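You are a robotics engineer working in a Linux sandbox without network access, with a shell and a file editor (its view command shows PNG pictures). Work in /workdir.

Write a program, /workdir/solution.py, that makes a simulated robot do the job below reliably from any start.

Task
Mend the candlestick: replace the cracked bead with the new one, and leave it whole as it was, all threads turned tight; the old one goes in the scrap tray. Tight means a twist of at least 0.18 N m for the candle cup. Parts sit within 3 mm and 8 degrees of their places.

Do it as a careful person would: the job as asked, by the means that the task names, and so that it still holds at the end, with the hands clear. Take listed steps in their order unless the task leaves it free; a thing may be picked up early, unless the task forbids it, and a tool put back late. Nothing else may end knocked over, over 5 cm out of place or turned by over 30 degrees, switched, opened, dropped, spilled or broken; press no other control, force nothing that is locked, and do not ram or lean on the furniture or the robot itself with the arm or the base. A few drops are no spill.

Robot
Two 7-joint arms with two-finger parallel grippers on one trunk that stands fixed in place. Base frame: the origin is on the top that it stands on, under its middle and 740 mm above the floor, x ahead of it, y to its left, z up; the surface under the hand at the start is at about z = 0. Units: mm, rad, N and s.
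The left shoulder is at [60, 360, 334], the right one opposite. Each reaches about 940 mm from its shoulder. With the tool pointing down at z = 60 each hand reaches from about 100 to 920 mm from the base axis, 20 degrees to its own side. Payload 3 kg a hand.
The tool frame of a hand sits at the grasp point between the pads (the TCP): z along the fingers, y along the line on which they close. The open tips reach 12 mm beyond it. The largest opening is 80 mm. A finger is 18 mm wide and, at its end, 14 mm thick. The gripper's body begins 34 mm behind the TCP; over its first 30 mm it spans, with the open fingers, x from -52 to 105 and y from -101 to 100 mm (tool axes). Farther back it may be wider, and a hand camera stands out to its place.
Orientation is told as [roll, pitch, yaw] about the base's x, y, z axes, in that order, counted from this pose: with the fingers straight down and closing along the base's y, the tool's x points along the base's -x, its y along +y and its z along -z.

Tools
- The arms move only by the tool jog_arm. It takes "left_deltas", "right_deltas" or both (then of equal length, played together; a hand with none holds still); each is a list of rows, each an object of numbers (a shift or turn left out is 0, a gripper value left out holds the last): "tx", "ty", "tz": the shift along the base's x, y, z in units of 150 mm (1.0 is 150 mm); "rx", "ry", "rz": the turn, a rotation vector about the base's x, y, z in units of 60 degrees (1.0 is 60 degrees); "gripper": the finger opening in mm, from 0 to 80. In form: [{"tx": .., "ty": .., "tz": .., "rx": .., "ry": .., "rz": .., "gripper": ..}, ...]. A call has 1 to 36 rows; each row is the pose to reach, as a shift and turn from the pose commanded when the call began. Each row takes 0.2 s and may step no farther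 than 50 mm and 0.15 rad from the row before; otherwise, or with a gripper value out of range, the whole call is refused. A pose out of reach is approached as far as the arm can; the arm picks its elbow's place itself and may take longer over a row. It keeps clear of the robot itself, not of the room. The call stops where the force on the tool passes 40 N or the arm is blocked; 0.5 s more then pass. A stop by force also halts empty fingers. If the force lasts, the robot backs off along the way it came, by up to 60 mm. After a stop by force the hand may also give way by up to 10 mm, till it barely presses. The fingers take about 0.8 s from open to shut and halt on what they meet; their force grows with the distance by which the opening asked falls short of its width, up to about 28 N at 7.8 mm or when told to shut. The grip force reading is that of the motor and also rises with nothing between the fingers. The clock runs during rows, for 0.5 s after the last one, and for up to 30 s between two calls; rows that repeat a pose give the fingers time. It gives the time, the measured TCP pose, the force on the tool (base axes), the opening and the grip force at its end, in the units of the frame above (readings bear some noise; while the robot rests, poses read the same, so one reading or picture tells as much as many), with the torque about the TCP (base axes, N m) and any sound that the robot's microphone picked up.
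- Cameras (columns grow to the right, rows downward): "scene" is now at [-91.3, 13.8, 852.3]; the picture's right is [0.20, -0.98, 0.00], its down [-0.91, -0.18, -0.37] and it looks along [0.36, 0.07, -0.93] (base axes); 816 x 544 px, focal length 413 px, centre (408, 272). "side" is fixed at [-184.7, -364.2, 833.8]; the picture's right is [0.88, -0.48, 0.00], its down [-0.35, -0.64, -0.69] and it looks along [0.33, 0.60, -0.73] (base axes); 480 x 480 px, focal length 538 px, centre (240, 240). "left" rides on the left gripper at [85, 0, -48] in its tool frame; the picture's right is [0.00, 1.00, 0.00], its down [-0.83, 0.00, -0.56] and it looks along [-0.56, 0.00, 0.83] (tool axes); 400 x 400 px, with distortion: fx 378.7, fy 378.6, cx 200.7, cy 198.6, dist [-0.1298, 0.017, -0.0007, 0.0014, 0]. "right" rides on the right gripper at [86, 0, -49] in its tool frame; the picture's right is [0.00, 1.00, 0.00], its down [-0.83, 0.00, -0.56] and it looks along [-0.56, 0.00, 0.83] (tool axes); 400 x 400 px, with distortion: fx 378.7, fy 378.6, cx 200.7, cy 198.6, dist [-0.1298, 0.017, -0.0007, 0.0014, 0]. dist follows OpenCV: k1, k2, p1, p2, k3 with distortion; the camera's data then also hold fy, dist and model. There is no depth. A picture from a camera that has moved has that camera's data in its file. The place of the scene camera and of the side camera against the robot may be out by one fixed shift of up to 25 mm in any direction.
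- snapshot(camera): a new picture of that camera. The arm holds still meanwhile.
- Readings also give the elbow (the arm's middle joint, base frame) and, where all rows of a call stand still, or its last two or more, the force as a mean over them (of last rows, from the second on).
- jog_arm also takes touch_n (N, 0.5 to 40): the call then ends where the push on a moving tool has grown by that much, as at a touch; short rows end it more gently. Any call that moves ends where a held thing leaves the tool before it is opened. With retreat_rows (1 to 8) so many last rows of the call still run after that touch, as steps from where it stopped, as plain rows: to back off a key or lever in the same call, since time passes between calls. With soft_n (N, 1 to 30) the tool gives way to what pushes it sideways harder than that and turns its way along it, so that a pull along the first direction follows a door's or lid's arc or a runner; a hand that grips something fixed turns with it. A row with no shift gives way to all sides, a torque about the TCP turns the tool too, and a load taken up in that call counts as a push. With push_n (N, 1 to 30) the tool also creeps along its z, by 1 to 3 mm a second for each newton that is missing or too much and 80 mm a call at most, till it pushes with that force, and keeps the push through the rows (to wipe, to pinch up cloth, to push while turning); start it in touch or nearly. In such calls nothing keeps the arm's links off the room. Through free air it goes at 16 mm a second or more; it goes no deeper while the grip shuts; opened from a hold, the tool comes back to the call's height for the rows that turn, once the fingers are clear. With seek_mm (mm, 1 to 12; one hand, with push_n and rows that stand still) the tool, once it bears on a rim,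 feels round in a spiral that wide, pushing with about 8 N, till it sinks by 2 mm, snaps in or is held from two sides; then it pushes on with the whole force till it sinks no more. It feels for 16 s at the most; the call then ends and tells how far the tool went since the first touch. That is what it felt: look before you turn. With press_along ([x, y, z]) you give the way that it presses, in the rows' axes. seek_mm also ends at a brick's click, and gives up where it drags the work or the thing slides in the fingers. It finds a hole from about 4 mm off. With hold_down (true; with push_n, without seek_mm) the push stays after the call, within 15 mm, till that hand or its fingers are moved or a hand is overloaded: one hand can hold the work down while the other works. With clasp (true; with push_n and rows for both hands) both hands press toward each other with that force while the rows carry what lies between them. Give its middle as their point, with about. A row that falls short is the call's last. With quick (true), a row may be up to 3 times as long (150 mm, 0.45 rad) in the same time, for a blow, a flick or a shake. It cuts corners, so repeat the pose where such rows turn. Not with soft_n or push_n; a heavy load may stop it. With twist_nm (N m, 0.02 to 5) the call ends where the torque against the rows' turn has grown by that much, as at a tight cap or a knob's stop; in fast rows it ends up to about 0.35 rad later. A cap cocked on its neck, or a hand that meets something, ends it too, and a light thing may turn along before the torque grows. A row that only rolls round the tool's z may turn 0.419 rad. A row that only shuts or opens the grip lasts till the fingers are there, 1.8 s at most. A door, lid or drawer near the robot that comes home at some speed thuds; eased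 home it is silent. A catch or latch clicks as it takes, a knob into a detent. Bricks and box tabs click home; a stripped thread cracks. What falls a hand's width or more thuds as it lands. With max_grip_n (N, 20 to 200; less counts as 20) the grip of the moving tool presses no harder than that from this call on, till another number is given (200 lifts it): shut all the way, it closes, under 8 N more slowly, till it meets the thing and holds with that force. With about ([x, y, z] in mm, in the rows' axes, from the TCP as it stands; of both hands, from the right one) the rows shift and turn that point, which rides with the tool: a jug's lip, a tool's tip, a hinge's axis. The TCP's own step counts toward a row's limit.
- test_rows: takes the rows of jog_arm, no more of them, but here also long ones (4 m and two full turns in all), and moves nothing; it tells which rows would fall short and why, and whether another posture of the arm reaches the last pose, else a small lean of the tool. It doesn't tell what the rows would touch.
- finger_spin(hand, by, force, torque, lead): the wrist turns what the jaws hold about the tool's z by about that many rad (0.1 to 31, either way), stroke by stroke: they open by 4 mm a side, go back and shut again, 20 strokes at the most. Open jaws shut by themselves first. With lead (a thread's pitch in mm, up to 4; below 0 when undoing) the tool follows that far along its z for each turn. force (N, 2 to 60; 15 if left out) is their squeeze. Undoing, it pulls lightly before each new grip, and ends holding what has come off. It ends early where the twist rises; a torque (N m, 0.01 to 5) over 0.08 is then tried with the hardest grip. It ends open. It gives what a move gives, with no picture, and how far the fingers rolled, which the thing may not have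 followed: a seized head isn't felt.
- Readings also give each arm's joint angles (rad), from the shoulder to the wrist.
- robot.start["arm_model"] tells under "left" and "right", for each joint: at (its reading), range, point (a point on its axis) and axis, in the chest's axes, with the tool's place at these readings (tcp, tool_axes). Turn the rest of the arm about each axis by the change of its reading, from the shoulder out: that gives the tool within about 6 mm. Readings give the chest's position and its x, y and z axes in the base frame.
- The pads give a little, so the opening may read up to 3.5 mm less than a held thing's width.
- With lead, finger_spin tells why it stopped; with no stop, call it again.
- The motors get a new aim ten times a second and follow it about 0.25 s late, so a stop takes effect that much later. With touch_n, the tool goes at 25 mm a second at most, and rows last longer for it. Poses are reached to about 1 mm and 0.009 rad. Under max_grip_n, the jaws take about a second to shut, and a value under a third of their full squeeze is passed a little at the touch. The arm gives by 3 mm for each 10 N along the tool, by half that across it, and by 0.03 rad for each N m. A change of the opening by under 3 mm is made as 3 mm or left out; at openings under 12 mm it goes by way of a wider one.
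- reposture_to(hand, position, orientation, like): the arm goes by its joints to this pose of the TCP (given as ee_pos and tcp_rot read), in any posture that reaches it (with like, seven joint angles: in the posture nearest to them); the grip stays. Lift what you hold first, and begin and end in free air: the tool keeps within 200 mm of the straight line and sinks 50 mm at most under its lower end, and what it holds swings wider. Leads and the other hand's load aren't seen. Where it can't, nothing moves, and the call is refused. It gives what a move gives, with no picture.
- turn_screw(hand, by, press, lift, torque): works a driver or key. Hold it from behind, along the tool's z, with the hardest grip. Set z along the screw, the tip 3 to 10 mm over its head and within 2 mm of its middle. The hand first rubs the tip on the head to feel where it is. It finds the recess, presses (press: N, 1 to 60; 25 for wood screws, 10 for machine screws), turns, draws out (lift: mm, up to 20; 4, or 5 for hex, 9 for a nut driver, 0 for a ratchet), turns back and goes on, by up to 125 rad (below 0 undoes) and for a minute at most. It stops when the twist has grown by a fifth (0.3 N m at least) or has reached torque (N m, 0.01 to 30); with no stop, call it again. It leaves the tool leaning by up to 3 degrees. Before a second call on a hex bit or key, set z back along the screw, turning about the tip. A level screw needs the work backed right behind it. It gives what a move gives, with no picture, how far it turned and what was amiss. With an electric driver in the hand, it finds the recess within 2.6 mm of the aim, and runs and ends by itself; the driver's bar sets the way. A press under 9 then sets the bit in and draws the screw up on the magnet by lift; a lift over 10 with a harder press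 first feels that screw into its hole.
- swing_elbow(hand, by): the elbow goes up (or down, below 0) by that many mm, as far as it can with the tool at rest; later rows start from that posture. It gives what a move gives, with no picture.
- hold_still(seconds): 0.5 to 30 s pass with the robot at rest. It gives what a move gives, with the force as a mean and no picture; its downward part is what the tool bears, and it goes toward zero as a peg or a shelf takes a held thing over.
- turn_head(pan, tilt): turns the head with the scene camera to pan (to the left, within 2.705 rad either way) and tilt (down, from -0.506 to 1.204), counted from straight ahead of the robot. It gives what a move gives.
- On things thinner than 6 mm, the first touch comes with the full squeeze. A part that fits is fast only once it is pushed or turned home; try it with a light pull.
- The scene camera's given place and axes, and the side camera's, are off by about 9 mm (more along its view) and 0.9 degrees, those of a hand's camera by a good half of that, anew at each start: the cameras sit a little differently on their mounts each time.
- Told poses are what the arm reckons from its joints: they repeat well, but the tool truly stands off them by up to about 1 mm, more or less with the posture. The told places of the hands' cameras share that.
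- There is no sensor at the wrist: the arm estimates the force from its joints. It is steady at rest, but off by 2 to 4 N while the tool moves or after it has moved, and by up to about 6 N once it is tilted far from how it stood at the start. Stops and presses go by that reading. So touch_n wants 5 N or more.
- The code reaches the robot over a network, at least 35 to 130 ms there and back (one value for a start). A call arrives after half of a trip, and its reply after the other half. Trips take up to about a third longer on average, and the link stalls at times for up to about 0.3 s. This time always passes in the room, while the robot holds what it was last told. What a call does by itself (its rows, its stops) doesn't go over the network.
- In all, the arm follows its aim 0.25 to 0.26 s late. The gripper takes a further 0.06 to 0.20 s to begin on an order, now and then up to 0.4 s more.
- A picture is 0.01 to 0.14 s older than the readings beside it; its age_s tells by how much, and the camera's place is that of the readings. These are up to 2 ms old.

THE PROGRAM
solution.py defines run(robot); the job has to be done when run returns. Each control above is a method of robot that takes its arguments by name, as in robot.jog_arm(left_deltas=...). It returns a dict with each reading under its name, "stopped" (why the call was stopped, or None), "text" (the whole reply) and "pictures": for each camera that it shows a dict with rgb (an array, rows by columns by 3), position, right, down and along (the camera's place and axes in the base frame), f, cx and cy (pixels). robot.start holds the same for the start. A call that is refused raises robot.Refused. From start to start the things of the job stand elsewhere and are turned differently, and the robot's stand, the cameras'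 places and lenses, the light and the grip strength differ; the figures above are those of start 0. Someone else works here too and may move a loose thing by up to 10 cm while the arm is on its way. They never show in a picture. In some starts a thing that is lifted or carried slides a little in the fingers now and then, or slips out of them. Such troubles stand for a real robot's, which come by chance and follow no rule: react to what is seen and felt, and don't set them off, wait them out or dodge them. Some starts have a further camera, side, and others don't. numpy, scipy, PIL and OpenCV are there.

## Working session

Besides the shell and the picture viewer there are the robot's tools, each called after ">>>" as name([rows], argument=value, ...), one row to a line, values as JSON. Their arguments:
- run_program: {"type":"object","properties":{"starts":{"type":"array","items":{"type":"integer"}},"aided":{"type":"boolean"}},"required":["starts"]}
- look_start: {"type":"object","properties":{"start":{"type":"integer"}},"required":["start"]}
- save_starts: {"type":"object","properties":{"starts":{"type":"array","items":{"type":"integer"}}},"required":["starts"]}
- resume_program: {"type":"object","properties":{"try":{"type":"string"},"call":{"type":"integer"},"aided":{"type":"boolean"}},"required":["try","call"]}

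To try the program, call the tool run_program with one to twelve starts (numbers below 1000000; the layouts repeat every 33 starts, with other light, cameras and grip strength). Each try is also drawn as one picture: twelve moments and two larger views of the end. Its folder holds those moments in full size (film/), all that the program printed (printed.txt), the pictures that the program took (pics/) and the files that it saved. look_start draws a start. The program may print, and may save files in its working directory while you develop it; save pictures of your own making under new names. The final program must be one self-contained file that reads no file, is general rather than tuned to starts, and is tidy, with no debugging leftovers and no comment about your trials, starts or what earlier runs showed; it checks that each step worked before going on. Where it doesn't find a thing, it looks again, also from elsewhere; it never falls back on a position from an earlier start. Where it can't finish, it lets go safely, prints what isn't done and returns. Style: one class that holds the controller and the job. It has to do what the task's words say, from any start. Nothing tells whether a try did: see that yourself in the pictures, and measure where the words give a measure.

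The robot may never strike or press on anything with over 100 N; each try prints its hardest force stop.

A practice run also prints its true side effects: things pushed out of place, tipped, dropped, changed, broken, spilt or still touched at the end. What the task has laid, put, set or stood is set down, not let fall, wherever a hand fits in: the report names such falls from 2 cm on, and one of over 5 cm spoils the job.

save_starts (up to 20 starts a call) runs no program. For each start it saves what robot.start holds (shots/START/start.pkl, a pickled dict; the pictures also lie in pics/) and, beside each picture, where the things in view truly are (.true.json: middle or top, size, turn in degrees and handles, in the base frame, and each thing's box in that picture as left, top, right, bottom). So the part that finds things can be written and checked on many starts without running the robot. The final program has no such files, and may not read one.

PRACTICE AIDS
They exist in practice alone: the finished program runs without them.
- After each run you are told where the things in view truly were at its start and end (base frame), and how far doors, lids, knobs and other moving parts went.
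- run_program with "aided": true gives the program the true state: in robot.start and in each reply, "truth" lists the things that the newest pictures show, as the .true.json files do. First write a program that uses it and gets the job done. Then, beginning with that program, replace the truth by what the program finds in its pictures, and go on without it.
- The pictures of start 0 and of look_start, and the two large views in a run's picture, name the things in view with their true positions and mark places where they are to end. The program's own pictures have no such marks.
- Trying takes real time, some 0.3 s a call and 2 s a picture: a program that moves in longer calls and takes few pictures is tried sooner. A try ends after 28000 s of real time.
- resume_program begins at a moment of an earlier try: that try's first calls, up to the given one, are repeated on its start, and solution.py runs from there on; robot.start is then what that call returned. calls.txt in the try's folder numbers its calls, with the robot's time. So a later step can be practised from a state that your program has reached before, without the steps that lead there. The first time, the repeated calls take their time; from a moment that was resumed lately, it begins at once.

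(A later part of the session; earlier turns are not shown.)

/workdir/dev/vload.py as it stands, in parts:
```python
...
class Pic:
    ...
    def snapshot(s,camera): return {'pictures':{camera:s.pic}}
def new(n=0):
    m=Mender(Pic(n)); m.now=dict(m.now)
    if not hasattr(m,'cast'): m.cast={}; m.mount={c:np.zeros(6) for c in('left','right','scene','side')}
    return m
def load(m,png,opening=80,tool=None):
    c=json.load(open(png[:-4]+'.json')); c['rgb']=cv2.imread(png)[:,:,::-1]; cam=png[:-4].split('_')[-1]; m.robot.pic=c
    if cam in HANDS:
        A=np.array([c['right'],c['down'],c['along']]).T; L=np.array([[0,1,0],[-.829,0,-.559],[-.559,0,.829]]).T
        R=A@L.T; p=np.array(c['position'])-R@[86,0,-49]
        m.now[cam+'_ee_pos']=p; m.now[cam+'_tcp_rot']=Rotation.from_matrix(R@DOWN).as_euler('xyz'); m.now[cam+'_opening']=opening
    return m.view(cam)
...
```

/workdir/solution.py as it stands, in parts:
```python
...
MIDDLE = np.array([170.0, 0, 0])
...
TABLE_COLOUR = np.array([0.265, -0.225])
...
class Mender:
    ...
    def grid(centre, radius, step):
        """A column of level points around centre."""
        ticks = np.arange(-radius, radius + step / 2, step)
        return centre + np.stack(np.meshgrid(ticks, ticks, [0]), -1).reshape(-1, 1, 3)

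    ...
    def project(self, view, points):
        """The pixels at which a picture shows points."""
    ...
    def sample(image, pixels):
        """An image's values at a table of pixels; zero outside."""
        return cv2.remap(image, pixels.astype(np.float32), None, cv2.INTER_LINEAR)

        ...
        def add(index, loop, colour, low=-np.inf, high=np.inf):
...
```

```bash
cd /workdir; sed -n 1130,1500p solution.py
```

```text
    def take_bead(self, name):
        """Lift the top bead off the rod."""
        part = PARTS[name]
        planned, turns = self.stick + part["seat"] * UP, self.aim(YAWS, part["lean"])
        rise = ROD_TOP + 12 + part["height"] / 2 - part["seat"]
        paths = self.paths(self.grasp(name, planned, turns), turns, rise)
        turn = turns[self.enter(self.ways(paths, turns[:, None], name, part["width"] + 16))]
        centre = self.sight_stick(self.view())
        if np.linalg.norm(centre - planned) > 6:
            return
        self.seize(name, centre, UP, turn)
        self.stack.pop()
        self.check(not self.slide(self.pose()[0] + rise * UP, turn, 7), f"{NAMES[name]} didn't come off cleanly")

    def upper(self, name, along):
        """A part's axis in the tool frame; of a bead's two ends, the one that is easier to turn up."""
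        easiest = UP @ self.aim(0, np.mean(TABLE_LEANS))
        return along if name == "cup" else np.where((along @ easiest)[..., None] < 0, -along, along)

    def grasps(self, name, yaws, tips):
        """Tool axes, tipped sideways by tips, with which to take a loose part, and the ways to them."""
        part, (centre, axis) = PARTS[name], self.loose[name]
        leant = self.spin(0, np.array(tips)[:, None]) @ self.aim(0, LEANS)
        turns = (self.spin(2, yaws + math.atan2(axis[1], axis[0]))[:, None, None] @ leant).reshape(-1, 3, 3)
        places, along = self.grasp(name, centre, turns), self.upper(name, axis @ turns)
        askew = np.arccos((along @ (UP @ self.aim(0, part["lean"]))).clip(-1, 1))
        lean = np.arctan2(along[:, 0], -along[:, 2])
        costs = 12 * askew + 10 * (askew > part["askew"] - 0.03) + 40 * abs(lean - lean.clip(*TABLE_LEANS))
        costs += 40 * (abs(along[:, 1]) - 0.2).clip(0)
        on_pads = (abs(np.einsum("ni,nij->nj", centre - places, turns)) < PADS).all(1)
        keep = on_pads & (abs(along[:, 1]) < (0.15 + max(tips) if name == "cup" else 0.75))
        turns, paths = turns[keep], self.paths(places[keep], turns[keep])
        return turns, self.ways(paths, turns[:, None], name, part["width"] + 16, costs[keep])

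    def pick(self, name, make_room=True):
        """Take up a loose part, as nearly as can be in the way that the rod needs, or a neighbour that hems it in."""
        planned, axis = self.loose[name]
        turns, ways = self.grasps(name, YAWS, [0.0])
        if not ways or self.akin(ways[0][2][None], self.awkward[self.hand]) > 1:
            turns, ways = self.grasps(name, np.r_[YAWS, YAWS + YAWS[1] / 2], [-0.22, -0.11, 0.0, 0.11, 0.22])
        if not ways and np.linalg.norm(self.sight_loose(self.watch(planned, 220, 0.7)[0], name)[0] - planned) > 2:
            return
        for other, (centre, _) in self.loose.items():
            hems = other != name and np.linalg.norm(centre - planned) < 100 and not self.in_tray(centre)
            if not ways and make_room and hems:
                self.shunned += [planned, centre]
                self.pick(other, False)
                return
        turn = turns[self.enter(ways)]
        centre, seen = self.sight_loose(self.view(), name)
        if np.linalg.norm(centre - planned) > 6:
            return
        if (seen @ axis if name == "cup" else abs(seen @ axis)) < 0.97:
            self.shun(self.joints())
            return
        self.seize(name, centre, turn @ self.upper(name, seen @ turn), turn)
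        del self.loose[name]
        if not self.fit_for_rod():
            self.shunned.append(centre)
        stopped = self.slide(self.pose()[0] - BACK_OFF * turn[:, 2], step=12)
        self.check(not stopped, f"{NAMES[name]} didn't come up cleanly")

    def uprights(self, yaws):
        """Tool axes that hold the part upright."""
        axis = self.held[2]
        level = self.aim(0, math.atan2(axis[0], -axis[2]))
        return self.spin(2, yaws) @ self.frame(level @ axis).T @ level

    def landing(self, spot, turn):
        """Where the TCP stands when the held part rests at spot."""
        name, centre, axis = self.held
        place = self.resting(name, spot, turn @ axis) - turn @ centre
        place[2] = max(place[2], TRAY[3] * self.in_tray(spot) + self.finger_drop(name, turn) + 1.3)
        return place

    def carry(self, spots, costs):
        """Bring the held part over the best of some spots, as upright as can be; gives that spot and the tool's axes.

        A cup that can't be stood up is laid with its mouth toward the hand, from where the next grasp can do it.
        """
        (name, _, axis), yaws = self.held, YAWS[::2] if len(spots) > 3 else YAWS
        tilts = np.arccos((self.aim(0, LEANS) @ axis)[:, 2].clip(-1, 1))
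        leans = LEANS[np.argsort(np.where((name == "cup") & (tilts > 0.4), 1 + abs(tilts - 1.9), tilts))]
        for turns in (self.uprights(yaws), *self.aim(yaws, leans[:, None])):
            places = np.array([self.landing(spot, turn) for spot in spots for turn in turns])
            turns, extra = np.tile(turns, (len(spots), 1, 1)), np.repeat(costs, len(yaws))
            ways = self.ways(self.paths(places, turns), turns[:, None], None, PARTS[name]["width"] + 14, extra)
            if ways:
                break
        row = self.enter(ways)
        return spots[row // len(yaws)], turns[row]

    def set_down(self, spot, turn):
        """Lower the held part till it rests at spot, let go of it and see how it lies."""
        name = self.held[0]
        place = self.landing(spot, turn)
        if not self.slide(place - 9 * turn[:, 2] + 2 * UP, turn, 12, touch_n=14):
            self.slide(np.array([*place[:2], place[2] + 3]), turn, 5, touch_n=10)
            self.slide(place - 0.7 * UP, turn, 1.5, touch_n=6)
        self.check(self.holding(), f"{NAMES[name]} has left the fingers")
        if self.pose()[0][2] > place[2] + 12:
            self.slide(place - BACK_OFF * turn[:, 2], turn)
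            self.doubt(name)
            raise RuntimeError(f"something is in the way of {NAMES[name]}")
        self.let_go(name)
        self.loose[name] = self.resting(name, spot, UP), UP
        self.sight_loose(self.view(), name)

    def bare(self, view, spots, radius):
        """Whether a picture shows nothing but the table's top and known things around each spot."""
        patch = np.concatenate([self.ring(radius * share, 0) for share in (0.3, 0.65, 1)])
        known = np.maximum(self.likeness(view, "table"), self.outlines(view, [], self.bodies())[1])
        return (self.sample(known, self.project(view, spots[:, None] + patch)) > 0.15).mean(1) > 0.93

    def on_table(self, spots):
        """Whether spots lie between the arms and no farther out than what stands on the table, so within its edges."""
        farthest = max(thing[0] for thing in (self.stick, self.tray, self.leaflet) if thing is not None)
        return (spots[:, 0] >= 0) & (spots[:, 0] < max(farthest + 50, 130)) & (abs(spots[:, 1]) <= 330)

    def park(self):
        """Stand the held part on a free spot of the table."""
        spots = self.grid(MIDDLE + [40, 0, 0], 330, 30)[:, 0]
        spots = spots[self.on_table(spots) & self.bare(self.overview, spots, 50)]
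        balls = np.c_[spots + 20 * UP, np.zeros(len(spots))]
        room = self.gaps(balls, self.obstacles())
        free = (room > 45) & np.array([not self.in_tray(spot) for spot in spots])
        if "new" in self.loose:
            room = np.minimum(room, np.linalg.norm(spots - self.loose["new"][0], axis=1) - 50)
        costs = np.linalg.norm(spots - self.stick, axis=1) / 70 + 150 / room.clip(10, 90)
        costs += 400 / self.gaps(balls, (FIXED, TRUNK)).clip(30, 130)
        for centre in self.shunned:
            costs += 12 * np.exp(-((spots - centre)[:, :2] ** 2).sum(1) / 50 ** 2)
        best = []
        for i in np.argsort(costs):
            if free[i] and len(best) < 24 and (np.linalg.norm(spots[best] - spots[i], axis=1) > 40).all():
                best.append(i)
        self.check(best, "no spot of the table is free")
        spot, turn = self.carry(spots[best], costs[best])
        view = self.view()
        self.shunned.append(spot)
        if self.bare(view, spot[None], 26)[0]:
            self.sight_held(view)
            self.set_down(spot, turn)
            self.shunned.pop()
        else:
            for name in ["tray", *self.loose]:
                self.notice(view, name, spot, 100)

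    def scrap(self):
        """Lay the cracked bead in the tray."""
        planned = np.array([*self.tray[:2], 0])
        shifts = np.array([[0.0, 0, 0], [22, 0, 0], [-22, 0, 0]]) @ self.spin(2, self.tray[2]).T
        spot, turn = self.carry(planned + shifts, np.array([0, 1.5, 1.5]))
        view = self.view()
        if not self.notice(view, "tray", planned, 130):
            self.miss("tray", planned)
        if np.linalg.norm(self.tray[:2] - planned[:2]) > 5:
            return
        self.sight_held(view)
        self.set_down(spot + [*self.tray[:2], 0] - planned, turn)

    def fit_for_rod(self):
        """Whether the held part sits so that it can go on the rod; fingers that have closed further tell of a slide."""
        name, _, axis = self.held
        firm = self.snug() and self.reading("opening") > self.gauged - 0.35
        return firm and axis @ (UP @ self.aim(0, PARTS[name]["lean"])) > math.cos(PARTS[name]["askew"])

    def over_rod(self, turn, gap):
        """Where the TCP stands when the held part's lower opening is gap over the rod's tip."""
        name, centre, axis = self.held
        return self.stick + (ROD_TOP + gap) * UP - turn @ (centre - axis * PARTS[name]["height"] / 2)

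    def thread(self):
        """Bring the held part over the rod and lower it to its seat."""
        name, part, planned = self.held[0], PARTS[self.held[0]], self.stick
        depth = ROD_TOP + part["height"] / 2 - part["seat"] - THREAD * (name == "cup")
        turns = self.uprights(YAWS)
        hover = self.over_rod(turns, 10)
        aside = hover - 32 * turns[:, :, 0] * [1, 1, 0] / np.linalg.norm(turns[:, :2, 0], axis=1)[:, None]
        descent = self.paths(self.over_rod(turns, -depth), turns, depth + 10)[:, ::-1]
        paths = np.concatenate([aside[:, None], descent], 1)
        self.enter(self.ways(paths, turns[:, None], self.stack[-1], part["width"] + 14))
        view = self.view()
        made_out = self.sight_held(view)
        self.sight_stick(view)
        if not (made_out and self.fit_for_rod()) or self.misses % 5 == 4:
            self.misses += 1
            return self.park()
        if np.linalg.norm(self.stick - planned) > 6:
            return None
        turn = self.pose()[1]
        turn = self.frame(turn @ self.held[2]).T @ turn
        across = turn[:, 1] if self.misses % 10 > 4 else np.cross(turn[:, 1], UP)
        tip = self.over_rod(turn, 0) + (0, 0, 0.9, -0.9, 0)[self.misses % 5] * across
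        self.check(not self.slide(tip + 10 * UP, turn) and self.reach(tip + 3 * UP, turn), "can't get over the rod")
        self.slide(tip - min(depth + 1.5, 9) * UP, turn, 1.5, touch_n=12)
        on_tip = tip[2] - self.pose()[0][2] > min(depth - 3, 5) or (name == "cup" and self.lifts_stick())
        for _ in range(3):
            if on_tip and self.pose()[0][2] > tip[2] - depth + 1.5:
                self.slide(tip - depth * UP, turn, 5, touch_n=10)
        if not on_tip or self.pose()[0][2] > tip[2] - depth + 12:
            self.misses += 1
            self.slide(tip + 10 * UP, turn, 6)
            raise RuntimeError(f"{NAMES[name]} didn't go down the rod")
        self.check(self.snug(), f"{NAMES[name]} has slipped in the fingers")
        self.misses = 0
        self.let_go(name)
        if not self.joins_stack(self.view(), name):
            self.miss(name, self.stick)
        return None

    # ------------------------------------------------------------------ the cup's thread

    def strokes(self, angle):
        """The ways to turn the cup by angle, or by as much of it as the arm can, and that much."""
        place = self.stick + (PARTS["cup"]["seat"] + PARTS["cup"]["hold"][2]) * UP
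        for span in angle * np.array([1, 2 / 3, 1 / 3]):
            angles = np.r_[0, 0, np.linspace(0, span, math.ceil(abs(span) / 0.4) + 1)]
            heights = np.r_[BACK_OFF, BACK_OFF / 2, angles[2:] * 0]
            paths = np.tile(place + heights[:, None] * UP, (len(YAWS), 1, 1))
            ways = self.ways(paths, self.aim(YAWS[:, None] + angles, 0.0), "cup", 50, 3 * abs(angle - span))
            if ways:
                break
        return ways, span

    def stroke(self, angle, step):
        """Take the cup and turn it by angle, or as far as the arm can, pressing the foot to the table.

        Gives the cup's height before the stroke, or None where the candlestick had been moved.
        """
        planned, (ways, span) = self.stick, self.strokes(angle)
        turn = self.aim(YAWS[self.enter(ways)], 0.0)
        centre = self.sight_stick(self.view())
        if np.linalg.norm(self.stick - planned) > 6:
            return None
        self.seize("cup", centre, UP, turn)
        self.held = None
        if self.roll(span, step, 4, push_n=float(np.clip(0.42 * self.reading("grip_force"), 10, 14))):
            self.let_go("cup")
            raise RuntimeError("the stroke on the cup was stopped")
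        self.wound -= span
        return centre[2]

    def unscrew(self):
        """Turn the cup back by a stroke, and lift it off once its thread should have run out."""
        height = self.stroke(np.pi, 0.3) if self.seat else self.stroke(0.9, 0.08)
        if height is None:
            return
        self.seat = self.seat or height
        if self.wound > -1:
            self.let_go("cup")
            return
        self.held = "cup", np.array(PARTS["cup"]["hold"], float), UP @ self.pose()[1]
        if self.lifts_stick():
            self.let_go("cup")
            self.wound = np.pi
            raise RuntimeError("the cup is still on its thread")
        self.stack.pop()
        self.wound = 0.0
        self.slide(self.pose()[0] + 18 * UP, step=8)

    def lifts_stick(self):
        """Lift the cup a little and see whether the candlestick comes along; if so, set it down again."""
        start, turn = self.pose()
        self.reach(start + 12 * UP, turn, 3)
        view, standing = self.view(), self.stick
        merits = []
        for self.stick in (standing + 10 * UP, standing):
            merits.append(self.fit_stick([view], self.stack[:4], (7, 4, 2.5))[1][:-1].sum())
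        if merits[0] > merits[1]:
            self.slide(start, turn, 2, touch_n=10)
        return merits[0] > merits[1]

    def tighten(self):
        """Screw the cup on by a stroke, short and slow near its seat, and measure the twist."""
        left = THREAD * 2 * np.pi - self.wound
        short = 0.22 if self.twists and left < -0.5 else 0.45
        height = self.stroke(-min(left, np.pi), 0.3) if left > 0.5 else self.stroke(-short, 0.06)
        if height is None:
            return
        loaded = self.reading("moment")[2]
        self.grip(PARTS["cup"]["width"] + 14)
        twist = loaded - self.reading("moment")[2]
        self.let_go("cup")
        if left <= 0.5 and height > self.seat + 1.5 and twist < TIGHT:
            self.wound -= np.pi
        elif left <= 0.5 and twist > TIGHT:
            self.twists.append(twist)
        if len(self.twists) > 1 and sum(self.twists) > 2.75 * TIGHT:
            self.twists.pop(0)
            self.check(self.sight_stick(self.view())[2] < self.seat + 1.5, "the cup isn't down on its seat")
            self.tight = True

    # ------------------------------------------------------------------ the job

    def next_step(self):
        """Do what the state of the work calls for."""
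        if self.held and not self.holding():
            self.lost.insert(0, self.held[0])
            self.let_go(self.held[0])
        if "cracked" in self.loose:
            self.scrapped = self.in_tray(self.loose["cracked"][0], 15)
        due = MENDED[len(self.stack)] if self.scrapped and len(self.stack) < len(MENDED) else None
        if self.overview is None:
            self.survey()
        elif self.swap and self.held:
            self.park()
        elif self.swap:
            self.take_over(HANDS[1 - HANDS.index(self.hand)])
        elif "stick" in self.lost:
            self.search("stick")
        elif self.hand not in self.calibrated:
            self.calibrate()
        elif self.lost:
            self.search(self.lost[0])
        elif self.held and self.held[0] == "cracked":
            self.scrap()
        elif self.held and self.held[0] == due and self.fit_for_rod():
            self.thread()
        elif self.held:
            self.park()
        elif "cracked" in self.stack and self.stack[-1] == "cup":
            self.unscrew()
        elif "cracked" in self.stack:
            self.take_bead(self.stack[-1])
        elif not self.scrapped:
            self.pick("cracked")
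        elif due:
            self.pick(due)
        else:
            self.tighten()

    def attempt(self, step):
        """Run a step, and learn from its trouble if it has any."""
        self.entered = []
        try:
            step()
        except (RuntimeError, LookupError, ValueError, cv2.error, self.robot.Refused) as trouble:
            print(f"Trouble: {trouble}.")
            self.troubles += 1
            for joints in self.entered:
                self.shun(joints)
            self.swap = self.swap or isinstance(trouble, LookupError) or self.troubles % 8 == 0

    def lay_aside(self):
        """Lower the held part straight down till it touches something, and let go of it."""
        place, turn = self.pose()
        self.slide(self.landing(place * [1, 1, 0], turn) * UP + place * [1, 1, 0], turn, touch_n=8)
        self.let_go(self.held[0])

    def run(self):
        """Work till the cup is tight or nothing helps, then empty the hand, draw back and tell how things stand."""
        for _ in range(MOST_STEPS):
            if not self.tight and self.troubles < MOST_TROUBLES:
                self.attempt(self.next_step)
        for step in (self.park, self.park, self.lay_aside):
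            if self.held and self.holding():
                self.attempt(step)
        self.held = None
        self.attempt(self.stand_by)
        undone = [f"{NAMES[name]} isn't on the rod" for name in MENDED if name not in self.stack]
        undone += ["the cracked bead isn't in the tray"] * (not self.scrapped)
        undone += ["the cup isn't tight"] * (not self.tight)
        print(f"Not done: {'; '.join(undone)}." if undone else "The candlestick is mended.")


def run(robot):
    Mender(robot).run()
```

View /workdir/runs/047_start203/film.png

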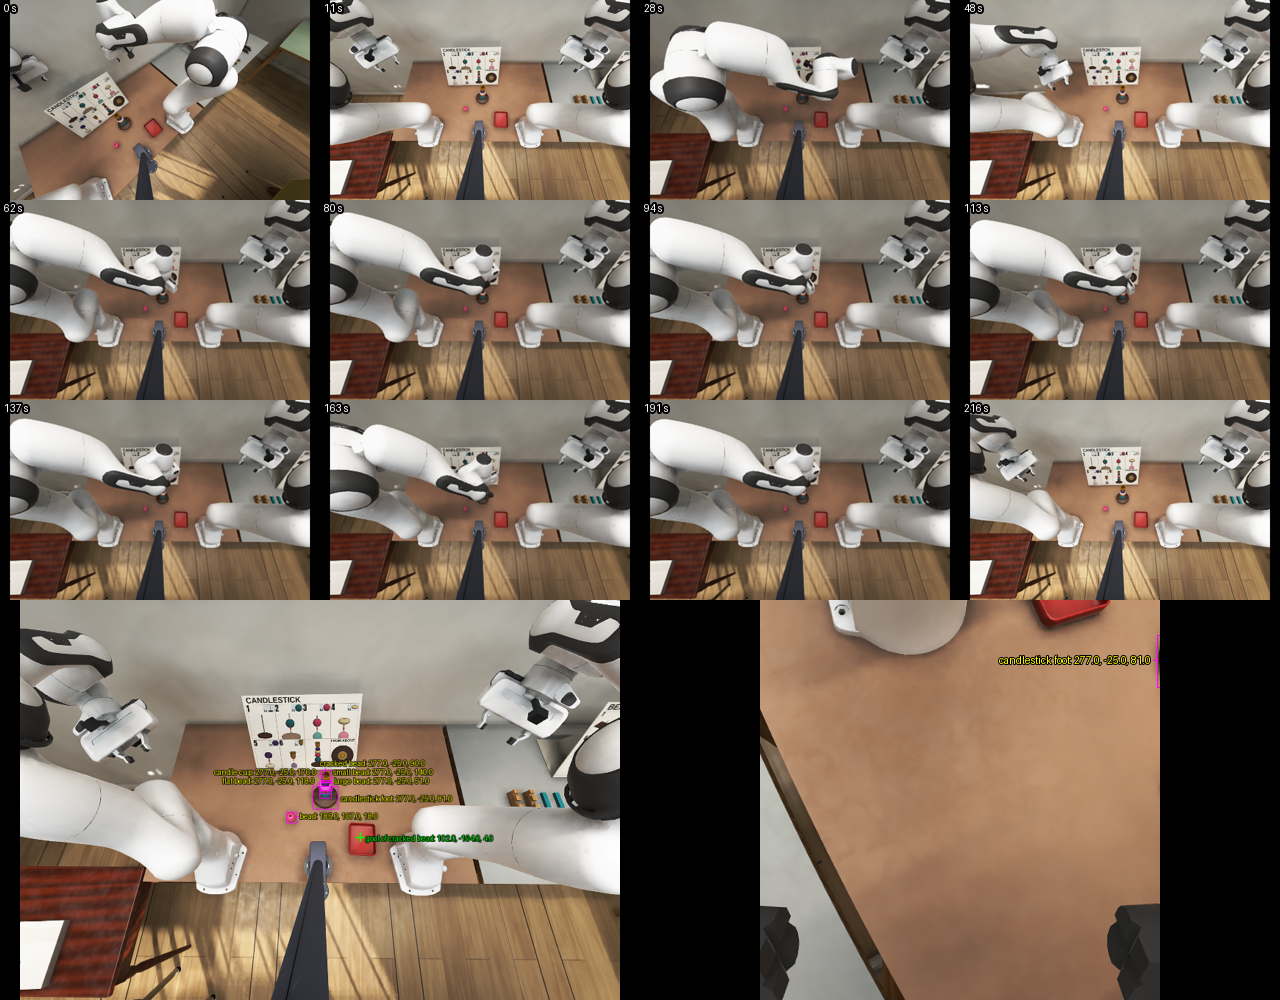

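View /workdir/runs/047_start202/film.png

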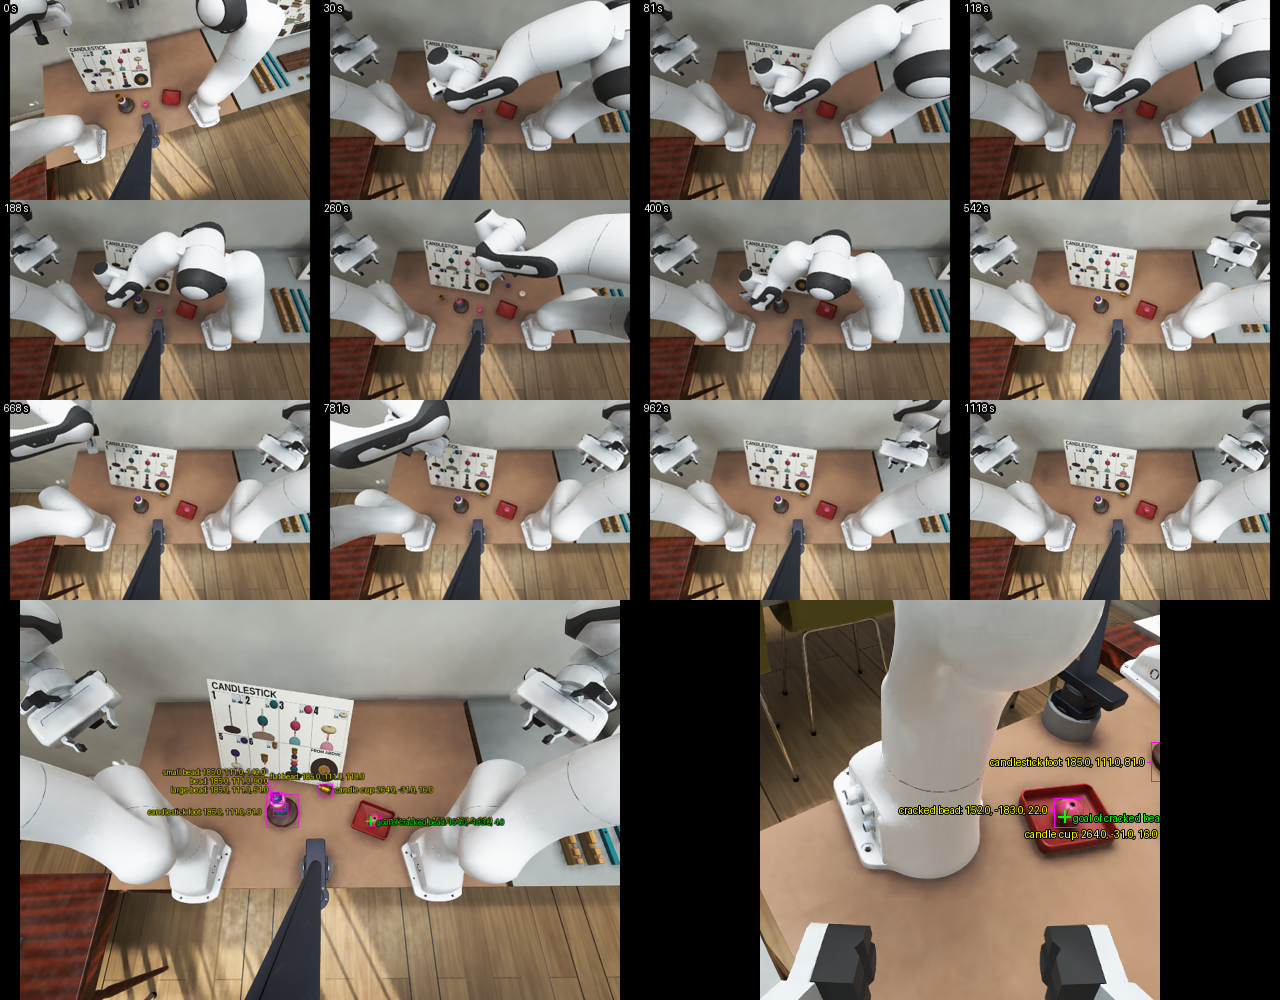

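```bash
cd /workdir; ls runs/047_start203 runs/047_start203/pics | head -40; cat dev/pics.py; cat dev/rec.py | head -60; cat dev/sh.sh
```

```text
runs/047_start203:
calls.txt
film
film.png
pics
printed.txt
solution.py

runs/047_start203/pics:
000_left.json
000_left.png
000_right.json
000_right.png
000_scene.json
000_scene.png
000_side.json
000_side.png
007_scene.json
007_scene.png
008_left.json
008_left.png
010_scene.json
010_scene.png
013_left.json
013_left.png
016_left.json
016_left.png
018_left.json
018_left.png
020_left.json
020_left.png
023_left.json
023_left.png
027_left.json
027_left.png
029_left.json
029_left.png
032_left.json
032_left.png
034_left.json
import sys,cv2,numpy as np,glob
run=sys.argv[1]; ims=[]
for k in sys.argv[2:]:
    f=glob.glob(f'/workdir/runs/{run}/pics/{int(k):03d}_*.png')[0]; im=cv2.imread(f)
    if im.shape[1]>500: im=im[100:500,208:608]
    im=cv2.resize(im,(400,400)); cv2.putText(im,k,(5,20),0,.7,(0,255,255),2); ims.append(im)
ims+=[ims[0]*0]*(-len(ims)%4); cv2.imwrite('/workdir/view/m.png',np.vstack([np.hstack(ims[i:i+4]) for i in range(0,len(ims),4)]))
from vload import *
def restore(run,k):
    recs=pickle.load(open(f'/workdir/runs/{run}/data.pkl','rb')) if isinstance(run,str) else run
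    r=recs[k-1]; m=new(0); m.now=r['now']; m.hand=r['hand']; m.held=r['held']; m.stack=list(r['stack']); m.stick=r['stick']; m.loose=dict(r['loose']); m.tray=r['tray']; m.mount={a:b.copy() for a,b in r['mount'].items()}; m.cast=dict(r['cast'])
    m.robot.pic=r['pic']; m.truth=r['truth']; return m,m.view(r['cam'])
if __name__=='__main__':
    recs=pickle.load(open(f'/workdir/runs/{sys.argv[1]}/data.pkl','rb')); ims=[]
    for k in sys.argv[2:]:
        m,v=restore(recs,int(k))
        if m.held: print(k,m.sight_held(v),m.held)
        try: m.sight_stick(v) if np.linalg.norm(m.pose()[0][:2]-m.stick[:2])<60 else None
        except RuntimeError as e: print(e)
        im=draw(m,v,m.bodies(),k=1.6); cv2.putText(im,k,(5,20),0,.7,(0,255,255),2); ims.append(cv2.resize(im,(640,640)))
    sheet(ims,3)
#!/bin/bash
sed 's/stopped in row \([0-9]*\) ([a-z]* hand): the torque grew by the amount asked; the commanded pose is now the measured one/TW\1/; s/stopped in row \([0-9]*\) ([a-z]* hand): the force on the tool changed by as much as was asked[^[]*/TOUCH\1/; s/jog_arm //; s/^ *//; s/, /,/g' runs/$1/log.txt | grep -v "^route 2" | cut -c1-${2:-220}
```

```bash
cd /workdir; grep -n "" runs/047_start202/calls.txt | sed -n 255,345p | cut -c1-260; ls runs/047_start202/pics | tr '\n' ' '
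```

```text
255:255 406.2 s jog_arm
256:256 407.0 s jog_arm
257:257 409.2 s jog_arm
258:258 410.6 s jog_arm
259:259 410.7 s snapshot
260:260 411.9 s jog_arm
261:261 413.7 s reposture_to
262:262 415.3 s reposture_to
263:263 415.4 s snapshot
264:264 417.6 s jog_arm
265:265 418.4 s jog_arm
266:266 420.3 s jog_arm
267:267 421.1 s jog_arm
268:268 421.9 s jog_arm
269:269 422.6 s jog_arm
270:270 424.5 s jog_arm
271:271 425.9 s jog_arm
272:272 425.9 s snapshot
273:273 428.0 s reposture_to
274:274 428.1 s snapshot
275:275 428.6 s snapshot
276:276 431.4 s reposture_to
277:277 433.1 s reposture_to
278:278 434.7 s reposture_to
279:279 436.2 s reposture_to
280:280 436.3 s snapshot
281:281 439.0 s reposture_to
282:282 441.1 s reposture_to
283:283 442.4 s reposture_to
284:284 443.8 s reposture_to
285:285 443.9 s snapshot
286:286 447.4 s reposture_to
287:287 447.4 s snapshot
288:288 452.1 s reposture_to
289:289 453.9 s reposture_to
290:290 455.1 s jog_arm
291:291 457.8 s reposture_to
292:292 459.2 s reposture_to
293:293 461.1 s reposture_to
294:294 463.6 s reposture_to
295:295 465.6 s reposture_to
296:296 467.4 s reposture_to
297:297 467.5 s snapshot
298:298 469.8 s reposture_to
299:299 472.0 s reposture_to
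300:300 472.1 s snapshot
301:301 473.8 s reposture_to
302:302 475.4 s reposture_to
303:303 475.4 s snapshot
304:304 477.4 s reposture_to
305:305 479.4 s reposture_to
306:306 479.4 s snapshot
307:307 484.7 s reposture_to
308:308 486.1 s reposture_to
309:309 487.6 s reposture_to
310:310 489.1 s reposture_to
311:311 489.1 s snapshot
312:312 493.7 s reposture_to
313:313 495.4 s reposture_to
314:314 497.5 s reposture_to
315:315 498.9 s reposture_to
316:316 500.3 s reposture_to
317:317 502.8 s reposture_to
318:318 504.4 s reposture_to
319:319 505.8 s reposture_to
320:320 507.4 s reposture_to
321:321 509.2 s reposture_to
322:322 509.2 s snapshot
323:323 514.2 s reposture_to
324:324 516.1 s reposture_to
325:325 518.0 s reposture_to
326:326 519.1 s reposture_to
327:327 521.0 s reposture_to
328:328 522.7 s reposture_to
329:329 524.5 s reposture_to
330:330 526.2 s reposture_to
331:331 527.7 s reposture_to
332:332 527.8 s snapshot
333:333 533.0 s reposture_to
334:334 534.6 s reposture_to
335:335 536.4 s reposture_to
336:336 538.1 s reposture_to
337:337 539.9 s reposture_to
338:338 541.9 s reposture_to
339:339 543.5 s reposture_to
340:340 545.3 s reposture_to
341:341 546.9 s reposture_to
342:342 550.0 s reposture_to
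343:343 550.0 s snapshot
344:344 555.3 s reposture_to
345:345 557.3 s reposture_to
000_left.json 000_left.png 000_right.json 000_right.png 000_scene.json 000_scene.png 000_side.json 000_side.png 008_scene.json 008_scene.png 016_right.json 016_right.png 018_right.json 018_right.png 021_right.json 021_right.png 025_right.json 025_right.png 028_right.json 028_right.png 041_right.json 041_right.png 054_right.json 054_right.png 067_right.json 067_right.png 080_right.json 080_right.png 092_right.json 092_right.png 105_right.json 105_right.png 117_right.json 117_right.png 126_right.json 126_right.png 132_right.json 132_right.png 138_right.json 138_right.png 142_right.json 142_right.png 153_right.json 153_right.png 160_right.json 160_right.png 165_right.json 165_right.png 177_right.json 177_right.png 183_right.json 183_right.png 189_right.json 189_right.png 201_right.json 201_right.png 203_right.json 203_right.png 210_right.json 210_right.png 214_right.json 214_right.png 225_right.json 225_right.png 233_right.json 233_right.png 239_right.json 239_right.png 251_right.json 251_right.png 258_right.json 258_right.png 265_right.json 265_right.png 277_right.json 277_right.png 284_right.json 284_right.png 286_right.json 286_right.png 295_right.json 295_right.png 300_right.json 300_right.png 304_right.json 304_right.png 314_right.json 314_right.png 316_right.json 316_right.png 317_right.json 317_right.png 322_scene.json 322_scene.png 327_right.json 327_right.png 329_right.json 329_right.png 341_left.json 341_left.png 344_left.json 344_left.png 347_left.json 347_left.png 350_left.json 350_left.png 356_left.json 356_left.png 367_right.json 367_right.png 378_left.json 378_left.png 390_right.json 390_right.png 400_left.json 400_left.png 413_right.json 413_right.png 425_left.json 425_left.png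 427_left.json 427_left.png 439_right.json 439_right.png 449_left.json 449_left.png 460_right.json 460_right.png 469_left.json 469_left.png 483_right.json 483_right.png 494_left.json 494_left.png 503_right.json 503_right.png 516_left.json 516_left.png 528_right.json 528_right.png 540_left.json 540_left.png 553_right.json 553_right.png 565_left.json 565_left.png 576_right.json 576_right.png 592_left.json 592_left.png 611_right.json 611_right.png 624_left.json 624_left.png 641_right.json 641_right.png 654_left.json 654_left.png 667_right.json 667_right.png 680_left.json 680_left.png 
```

```bash
cd /workdir; python3 dev/pics.py 047_start202 126 132 258 265 277 284 286 295 300 304 314 316 317 322 327 329; cp view/m.png view/m202.png;  python3 dev/pics.py 047_start203 7 8 10 13 16 18 20 23; cat dev/vload.py; cat runs/047_start203/pics/010_scene.json; sed -n 205,256p runs/047_start202/calls.txt | tr '\n' ';'
```

```text
import sys,pickle,time,json,glob; sys.path.insert(0,'/workdir/dev')
import os
SRC=''.join(open(f).read() for f in sorted(glob.glob('/workdir/src/*.py')))
exec(SRC)
class Pic:
    class Refused(Exception): pass
    def __init__(s,n=0): s.start=pickle.load(open(f'/workdir/shots/{n}/start.pkl','rb'))
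    def snapshot(s,camera): return {'pictures':{camera:s.pic}}
def new(n=0):
    m=Mender(Pic(n)); m.now=dict(m.now)
    if not hasattr(m,'cast'): m.cast={}; m.mount={c:np.zeros(6) for c in('left','right','scene','side')}
    return m
def load(m,png,opening=80,tool=None):
    c=json.load(open(png[:-4]+'.json')); c['rgb']=cv2.imread(png)[:,:,::-1]; cam=png[:-4].split('_')[-1]; m.robot.pic=c
    if cam in HANDS:
        A=np.array([c['right'],c['down'],c['along']]).T; L=np.array([[0,1,0],[-.829,0,-.559],[-.559,0,.829]]).T
        R=A@L.T; p=np.array(c['position'])-R@[86,0,-49]
        m.now[cam+'_ee_pos']=p; m.now[cam+'_tcp_rot']=Rotation.from_matrix(R@DOWN).as_euler('xyz'); m.now[cam+'_opening']=opening
    return m.view(cam)
def draw(m,view,bodies,others=(),k=2,reach=3):
    im=cv2.resize(np.ascontiguousarray((255*(view['rgb'][:,:,::-1]/255)**.8).astype(np.uint8)),None,fx=k,fy=k,interpolation=cv2.INTER_CUBIC)
    for i,pts,n,col in m.outlines(view,bodies,others)[0]:
        uv=m.project(view,bodies[i][1]+pts@bodies[i][2].T); off,ok=m.edges(view,uv,n,col,reach)
        for p,nn,o,g in zip(uv,n,off,ok):
            q=((p+.5)*k-.5); e=((p+nn*o*5+.5)*k-.5)
            if g: cv2.line(im,tuple(np.round(q).astype(int)),tuple(np.round(e).astype(int)),(255,255,0),1)
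            cv2.circle(im,tuple(np.round(q).astype(int)),1,(0,255,0) if g and abs(o)<1.2 else (0,0,255),-1)
    return im
def sheet(ims,cols,out='/workdir/view/m.png'):
    ims=list(ims)+[ims[0]*0]*(-len(ims)%cols); cv2.imwrite(out,np.vstack([np.hstack(ims[i:i+cols]) for i in range(0,len(ims),cols)]))
{"position": [-90.4, 0.0, 851.9], "right": [0.0005, -1.0, 0.0], "down": [-0.932, -0.0005, -0.3625], "along": [0.3625, 0.0002, -0.932], "f": 311.0, "cx": 408.0, "cy": 272.0, "age_s": 0.037}205 336.0 s jog_arm;206 337.6 s jog_arm;207 339.3 s jog_arm;208 341.3 s reposture_to;209 342.5 s reposture_to;210 343.8 s reposture_to;211 345.2 s reposture_to;212 346.6 s reposture_to;213 346.7 s snapshot;214 348.6 s jog_arm;215 349.3 s jog_arm;216 351.5 s jog_arm;217 353.9 s jog_arm;218 354.8 s jog_arm;219 356.4 s jog_arm;220 356.5 s snapshot;221 359.3 s reposture_to;222 360.9 s reposture_to;223 362.5 s reposture_to;224 363.8 s reposture_to;225 365.1 s reposture_to;226 365.2 s snapshot;227 366.6 s jog_arm;228 367.4 s jog_arm;229 370.0 s jog_arm;230 371.7 s jog_arm;231 373.3 s jog_arm;232 375.4 s reposture_to;233 377.0 s reposture_to;234 378.8 s reposture_to;235 380.4 s reposture_to;236 381.8 s reposture_to;237 381.9 s snapshot;238 383.8 s jog_arm;239 384.6 s jog_arm;240 386.8 s jog_arm;241 388.5 s jog_arm;242 389.5 s jog_arm;243 391.1 s jog_arm;244 391.1 s snapshot;245 393.5 s reposture_to;246 393.6 s snapshot;247 395.0 s jog_arm;248 395.8 s jog_arm;249 398.4 s jog_arm;250 399.6 s jog_arm;251 401.1 s jog_arm;252 402.7 s reposture_to;253 404.1 s reposture_to;254 404.1 s snapshot;255 406.2 s jog_arm;256 407.0 s jog_arm;
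```

View /workdir/view/m202.png

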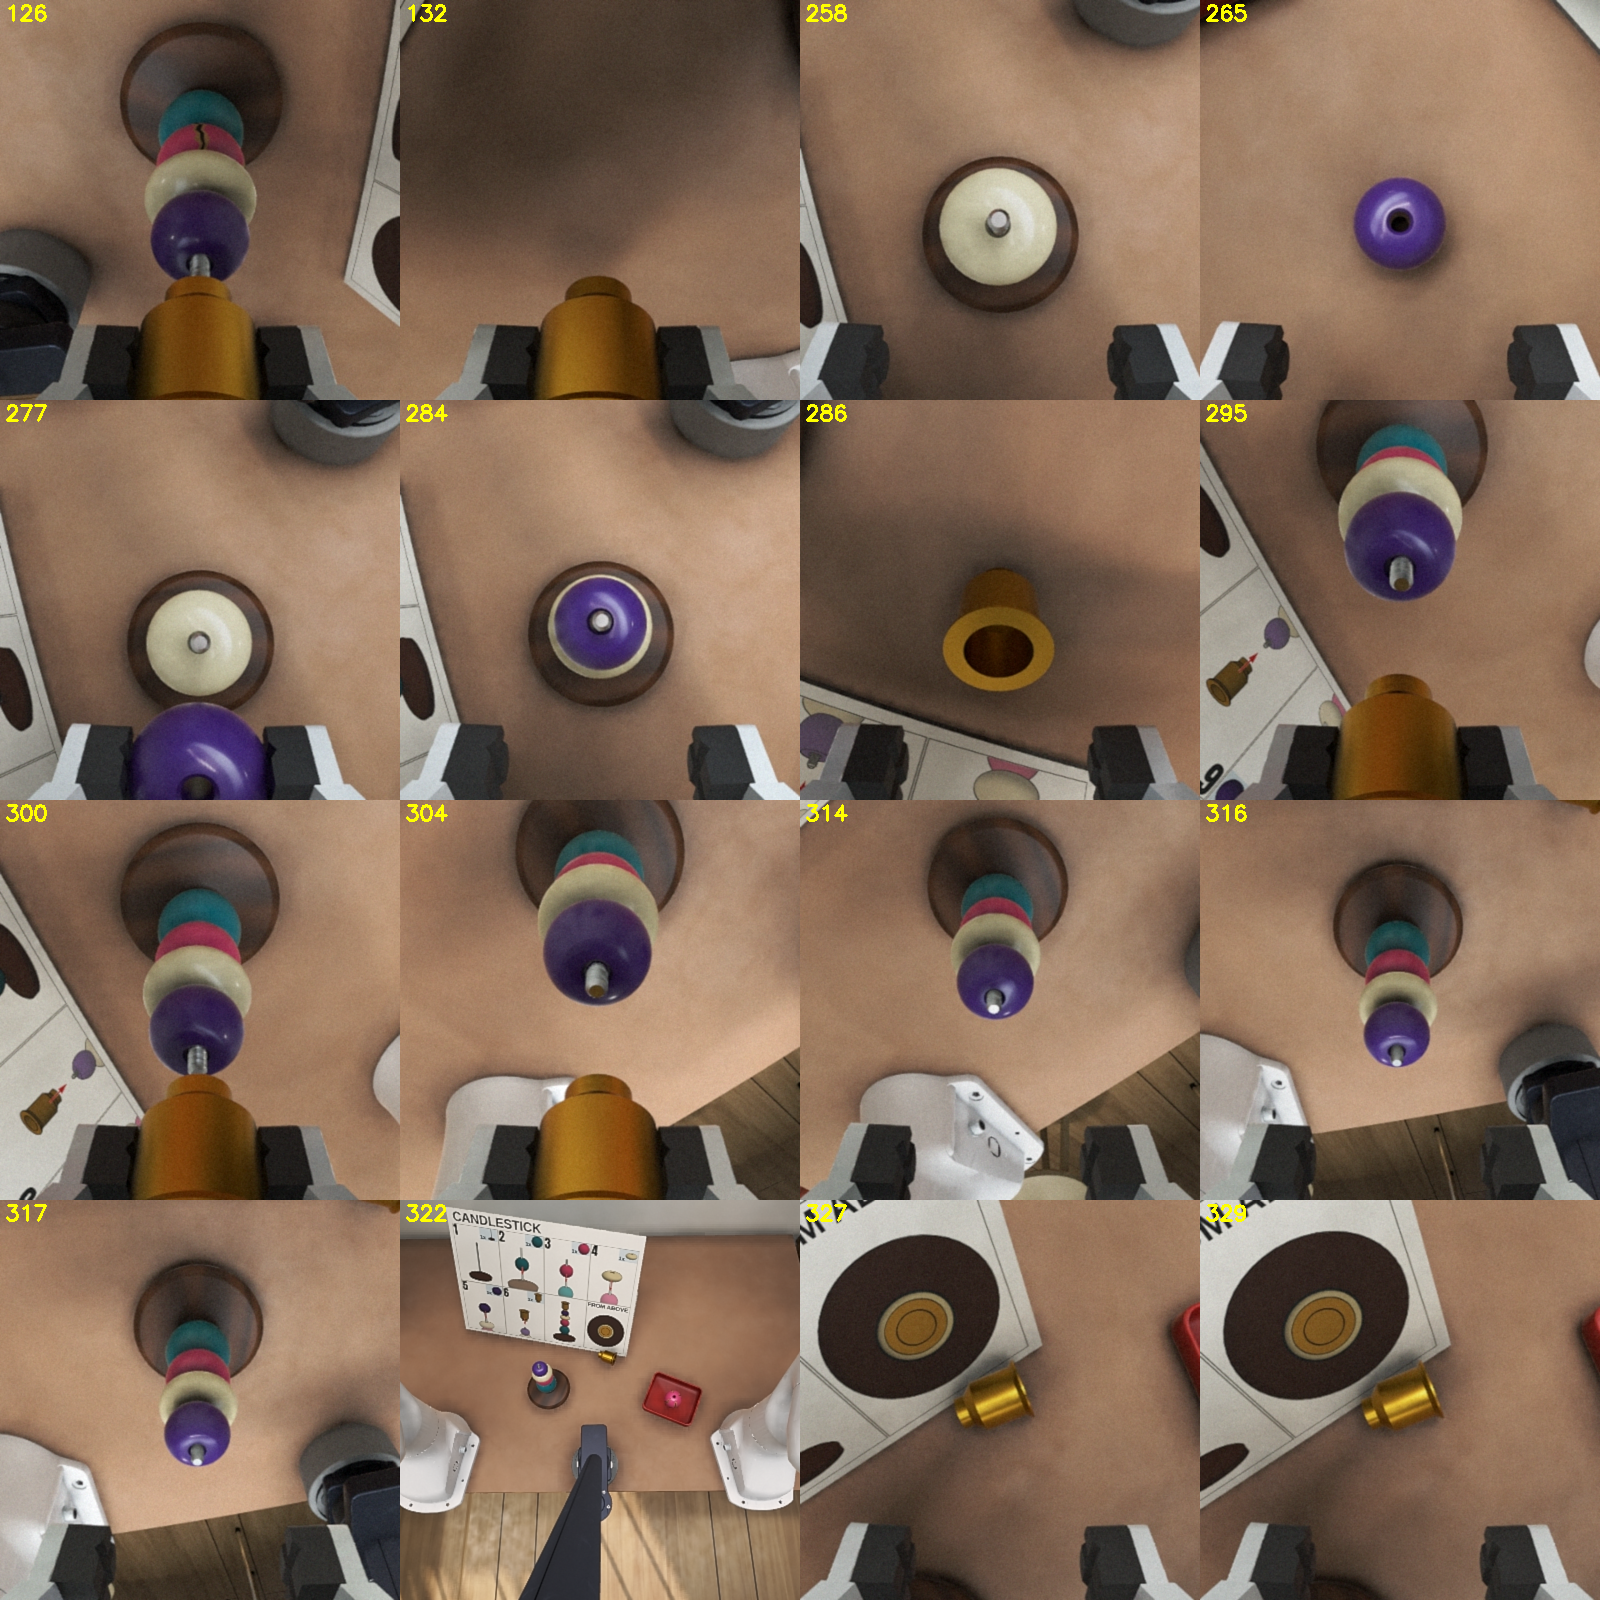

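View /workdir/view/m.png

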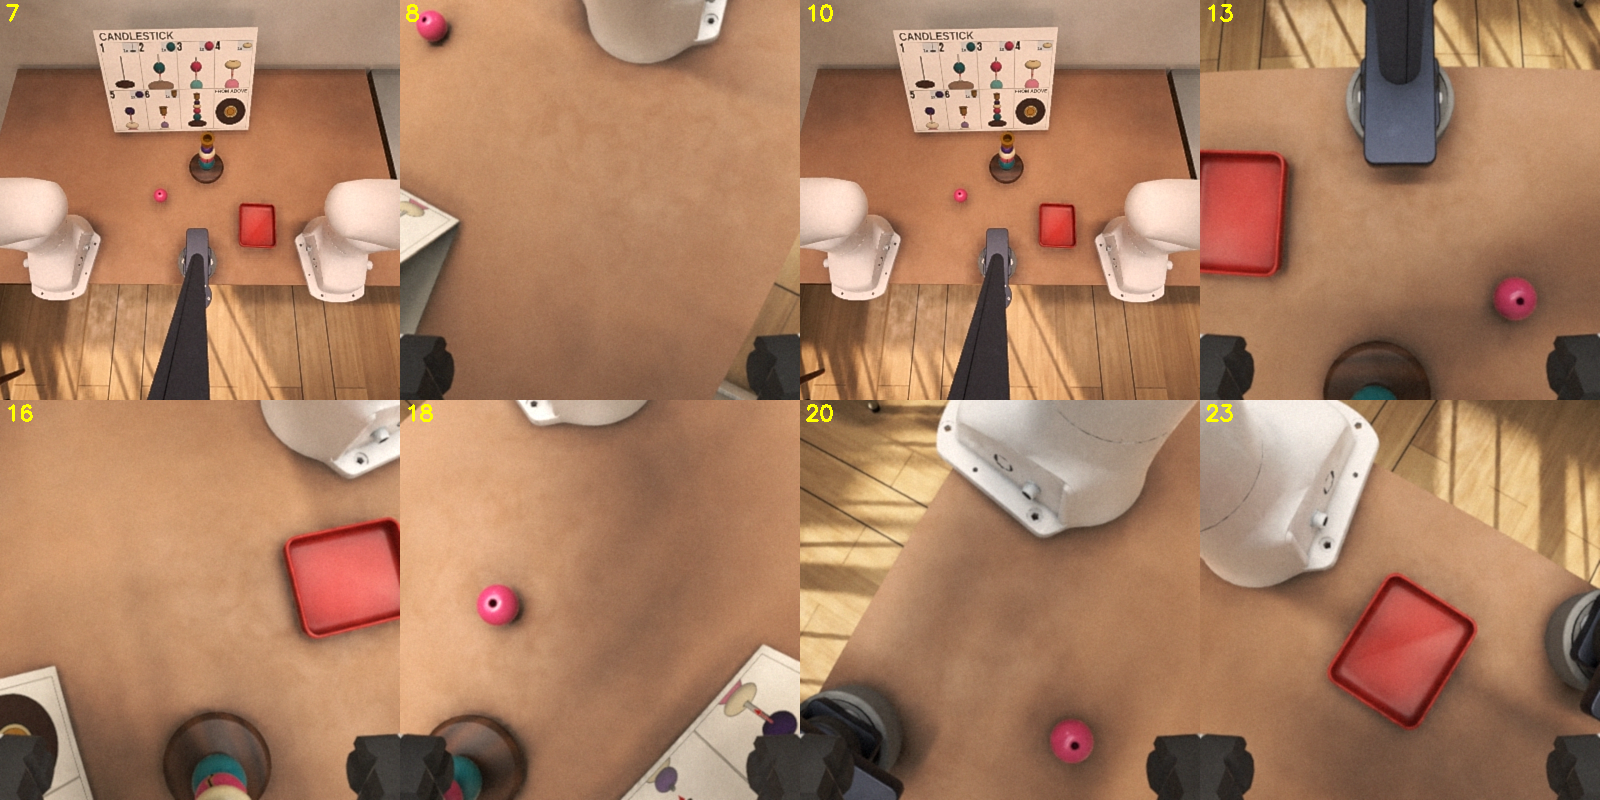

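```bash
cd /workdir; cat > exp/stub.py <<'EOF'
def run(robot):
    s = robot.start
    for k, v in s.items():
        if k.startswith("right_") or k in ("stopped", "clock"):
            print(k, v)
    print(s.get("truth"))
    r = robot.snapshot(camera="right")
    print(r.get("truth"))
    r = robot.hold_still(seconds=1)
    print(r["text"][:900])
EOF
cp exp/stub.py solution.py
cat > dev/cast.py <<'EOF'
from vload import *
import glob
rows=[]
for run in sorted(glob.glob('/workdir/runs/0[2-4]*_start*')):
    fs=[f for f in sorted(glob.glob(run+'/pics/*_scene.png')) if '000_' not in f]
    if not fs: continue
    m=new(0); m.cast={'scene':0}
    v=load(m,fs[0])
    t=m.sample(v['chroma'],m.project(v,m.grid(MIDDLE,170,8)))[:,0]
    med=np.median(t,0)-TABLE_COLOUR
    near=np.linalg.norm(t-TABLE_COLOUR,axis=1)<0.12
    rows.append((np.linalg.norm(med),run.split('/')[-1],med.round(3),near.sum(),(np.median(t[near],0)-TABLE_COLOUR).round(3) if near.any() else None))
rows.sort(key=lambda r:-r[0]); seen=set()
for r in rows:
    s=r[1].split('start')[1]
    if s in seen: continue
    seen.add(s)
    if len(seen)<14: print(r)
print(len(seen))
EOF
python3 dev/cast.py
```

```text
(np.float64(0.17310855635316166), '047_start203', array([ 0.13 , -0.115]), np.int64(61), array([0.069, 0.015]))
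(np.float64(0.11224837135799606), '034_start118', array([-0.095,  0.06 ]), np.int64(940), array([-0.085,  0.054]))
(np.float64(0.10330109589164047), '044_start152', array([-0.057,  0.086]), np.int64(1073), array([-0.053,  0.074]))
(np.float64(0.07753386842841963), '036_start126', array([-0.07 ,  0.034]), np.int64(1193), array([-0.068,  0.032]))
(np.float64(0.07432796339694406), '043_start142', array([-0.07 ,  0.024]), np.int64(1267), array([-0.068,  0.015]))
(np.float64(0.07291956795742836), '030_start103', array([ 0.053, -0.05 ]), np.int64(1407), array([ 0.054, -0.055]))
(np.float64(0.06981665175683686), '021_start6', array([-0.036,  0.06 ]), np.int64(902), array([-0.02 ,  0.018]))
(np.float64(0.06972709970309082), '045_start154', array([-0.05 ,  0.049]), np.int64(1413), array([-0.05 ,  0.043]))
(np.float64(0.06892290558132667), '036_start129', array([ 0.066, -0.02 ]), np.int64(1180), array([ 0.066, -0.034]))
(np.float64(0.06610011902684866), '029_start38', array([ 0.03 , -0.059]), np.int64(1536), array([ 0.03 , -0.062]))
(np.float64(0.06601358782205655), '044_start147', array([-0.057,  0.034]), np.int64(1403), array([-0.056,  0.03 ]))
(np.float64(0.06532214802977762), '043_start137', array([-0.062,  0.02 ]), np.int64(1498), array([-0.062,  0.015]))
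(np.float64(0.06299128150155439), '025_start1', array([ 0.025, -0.058]), np.int64(1387), array([ 0.025, -0.062]))
129
```

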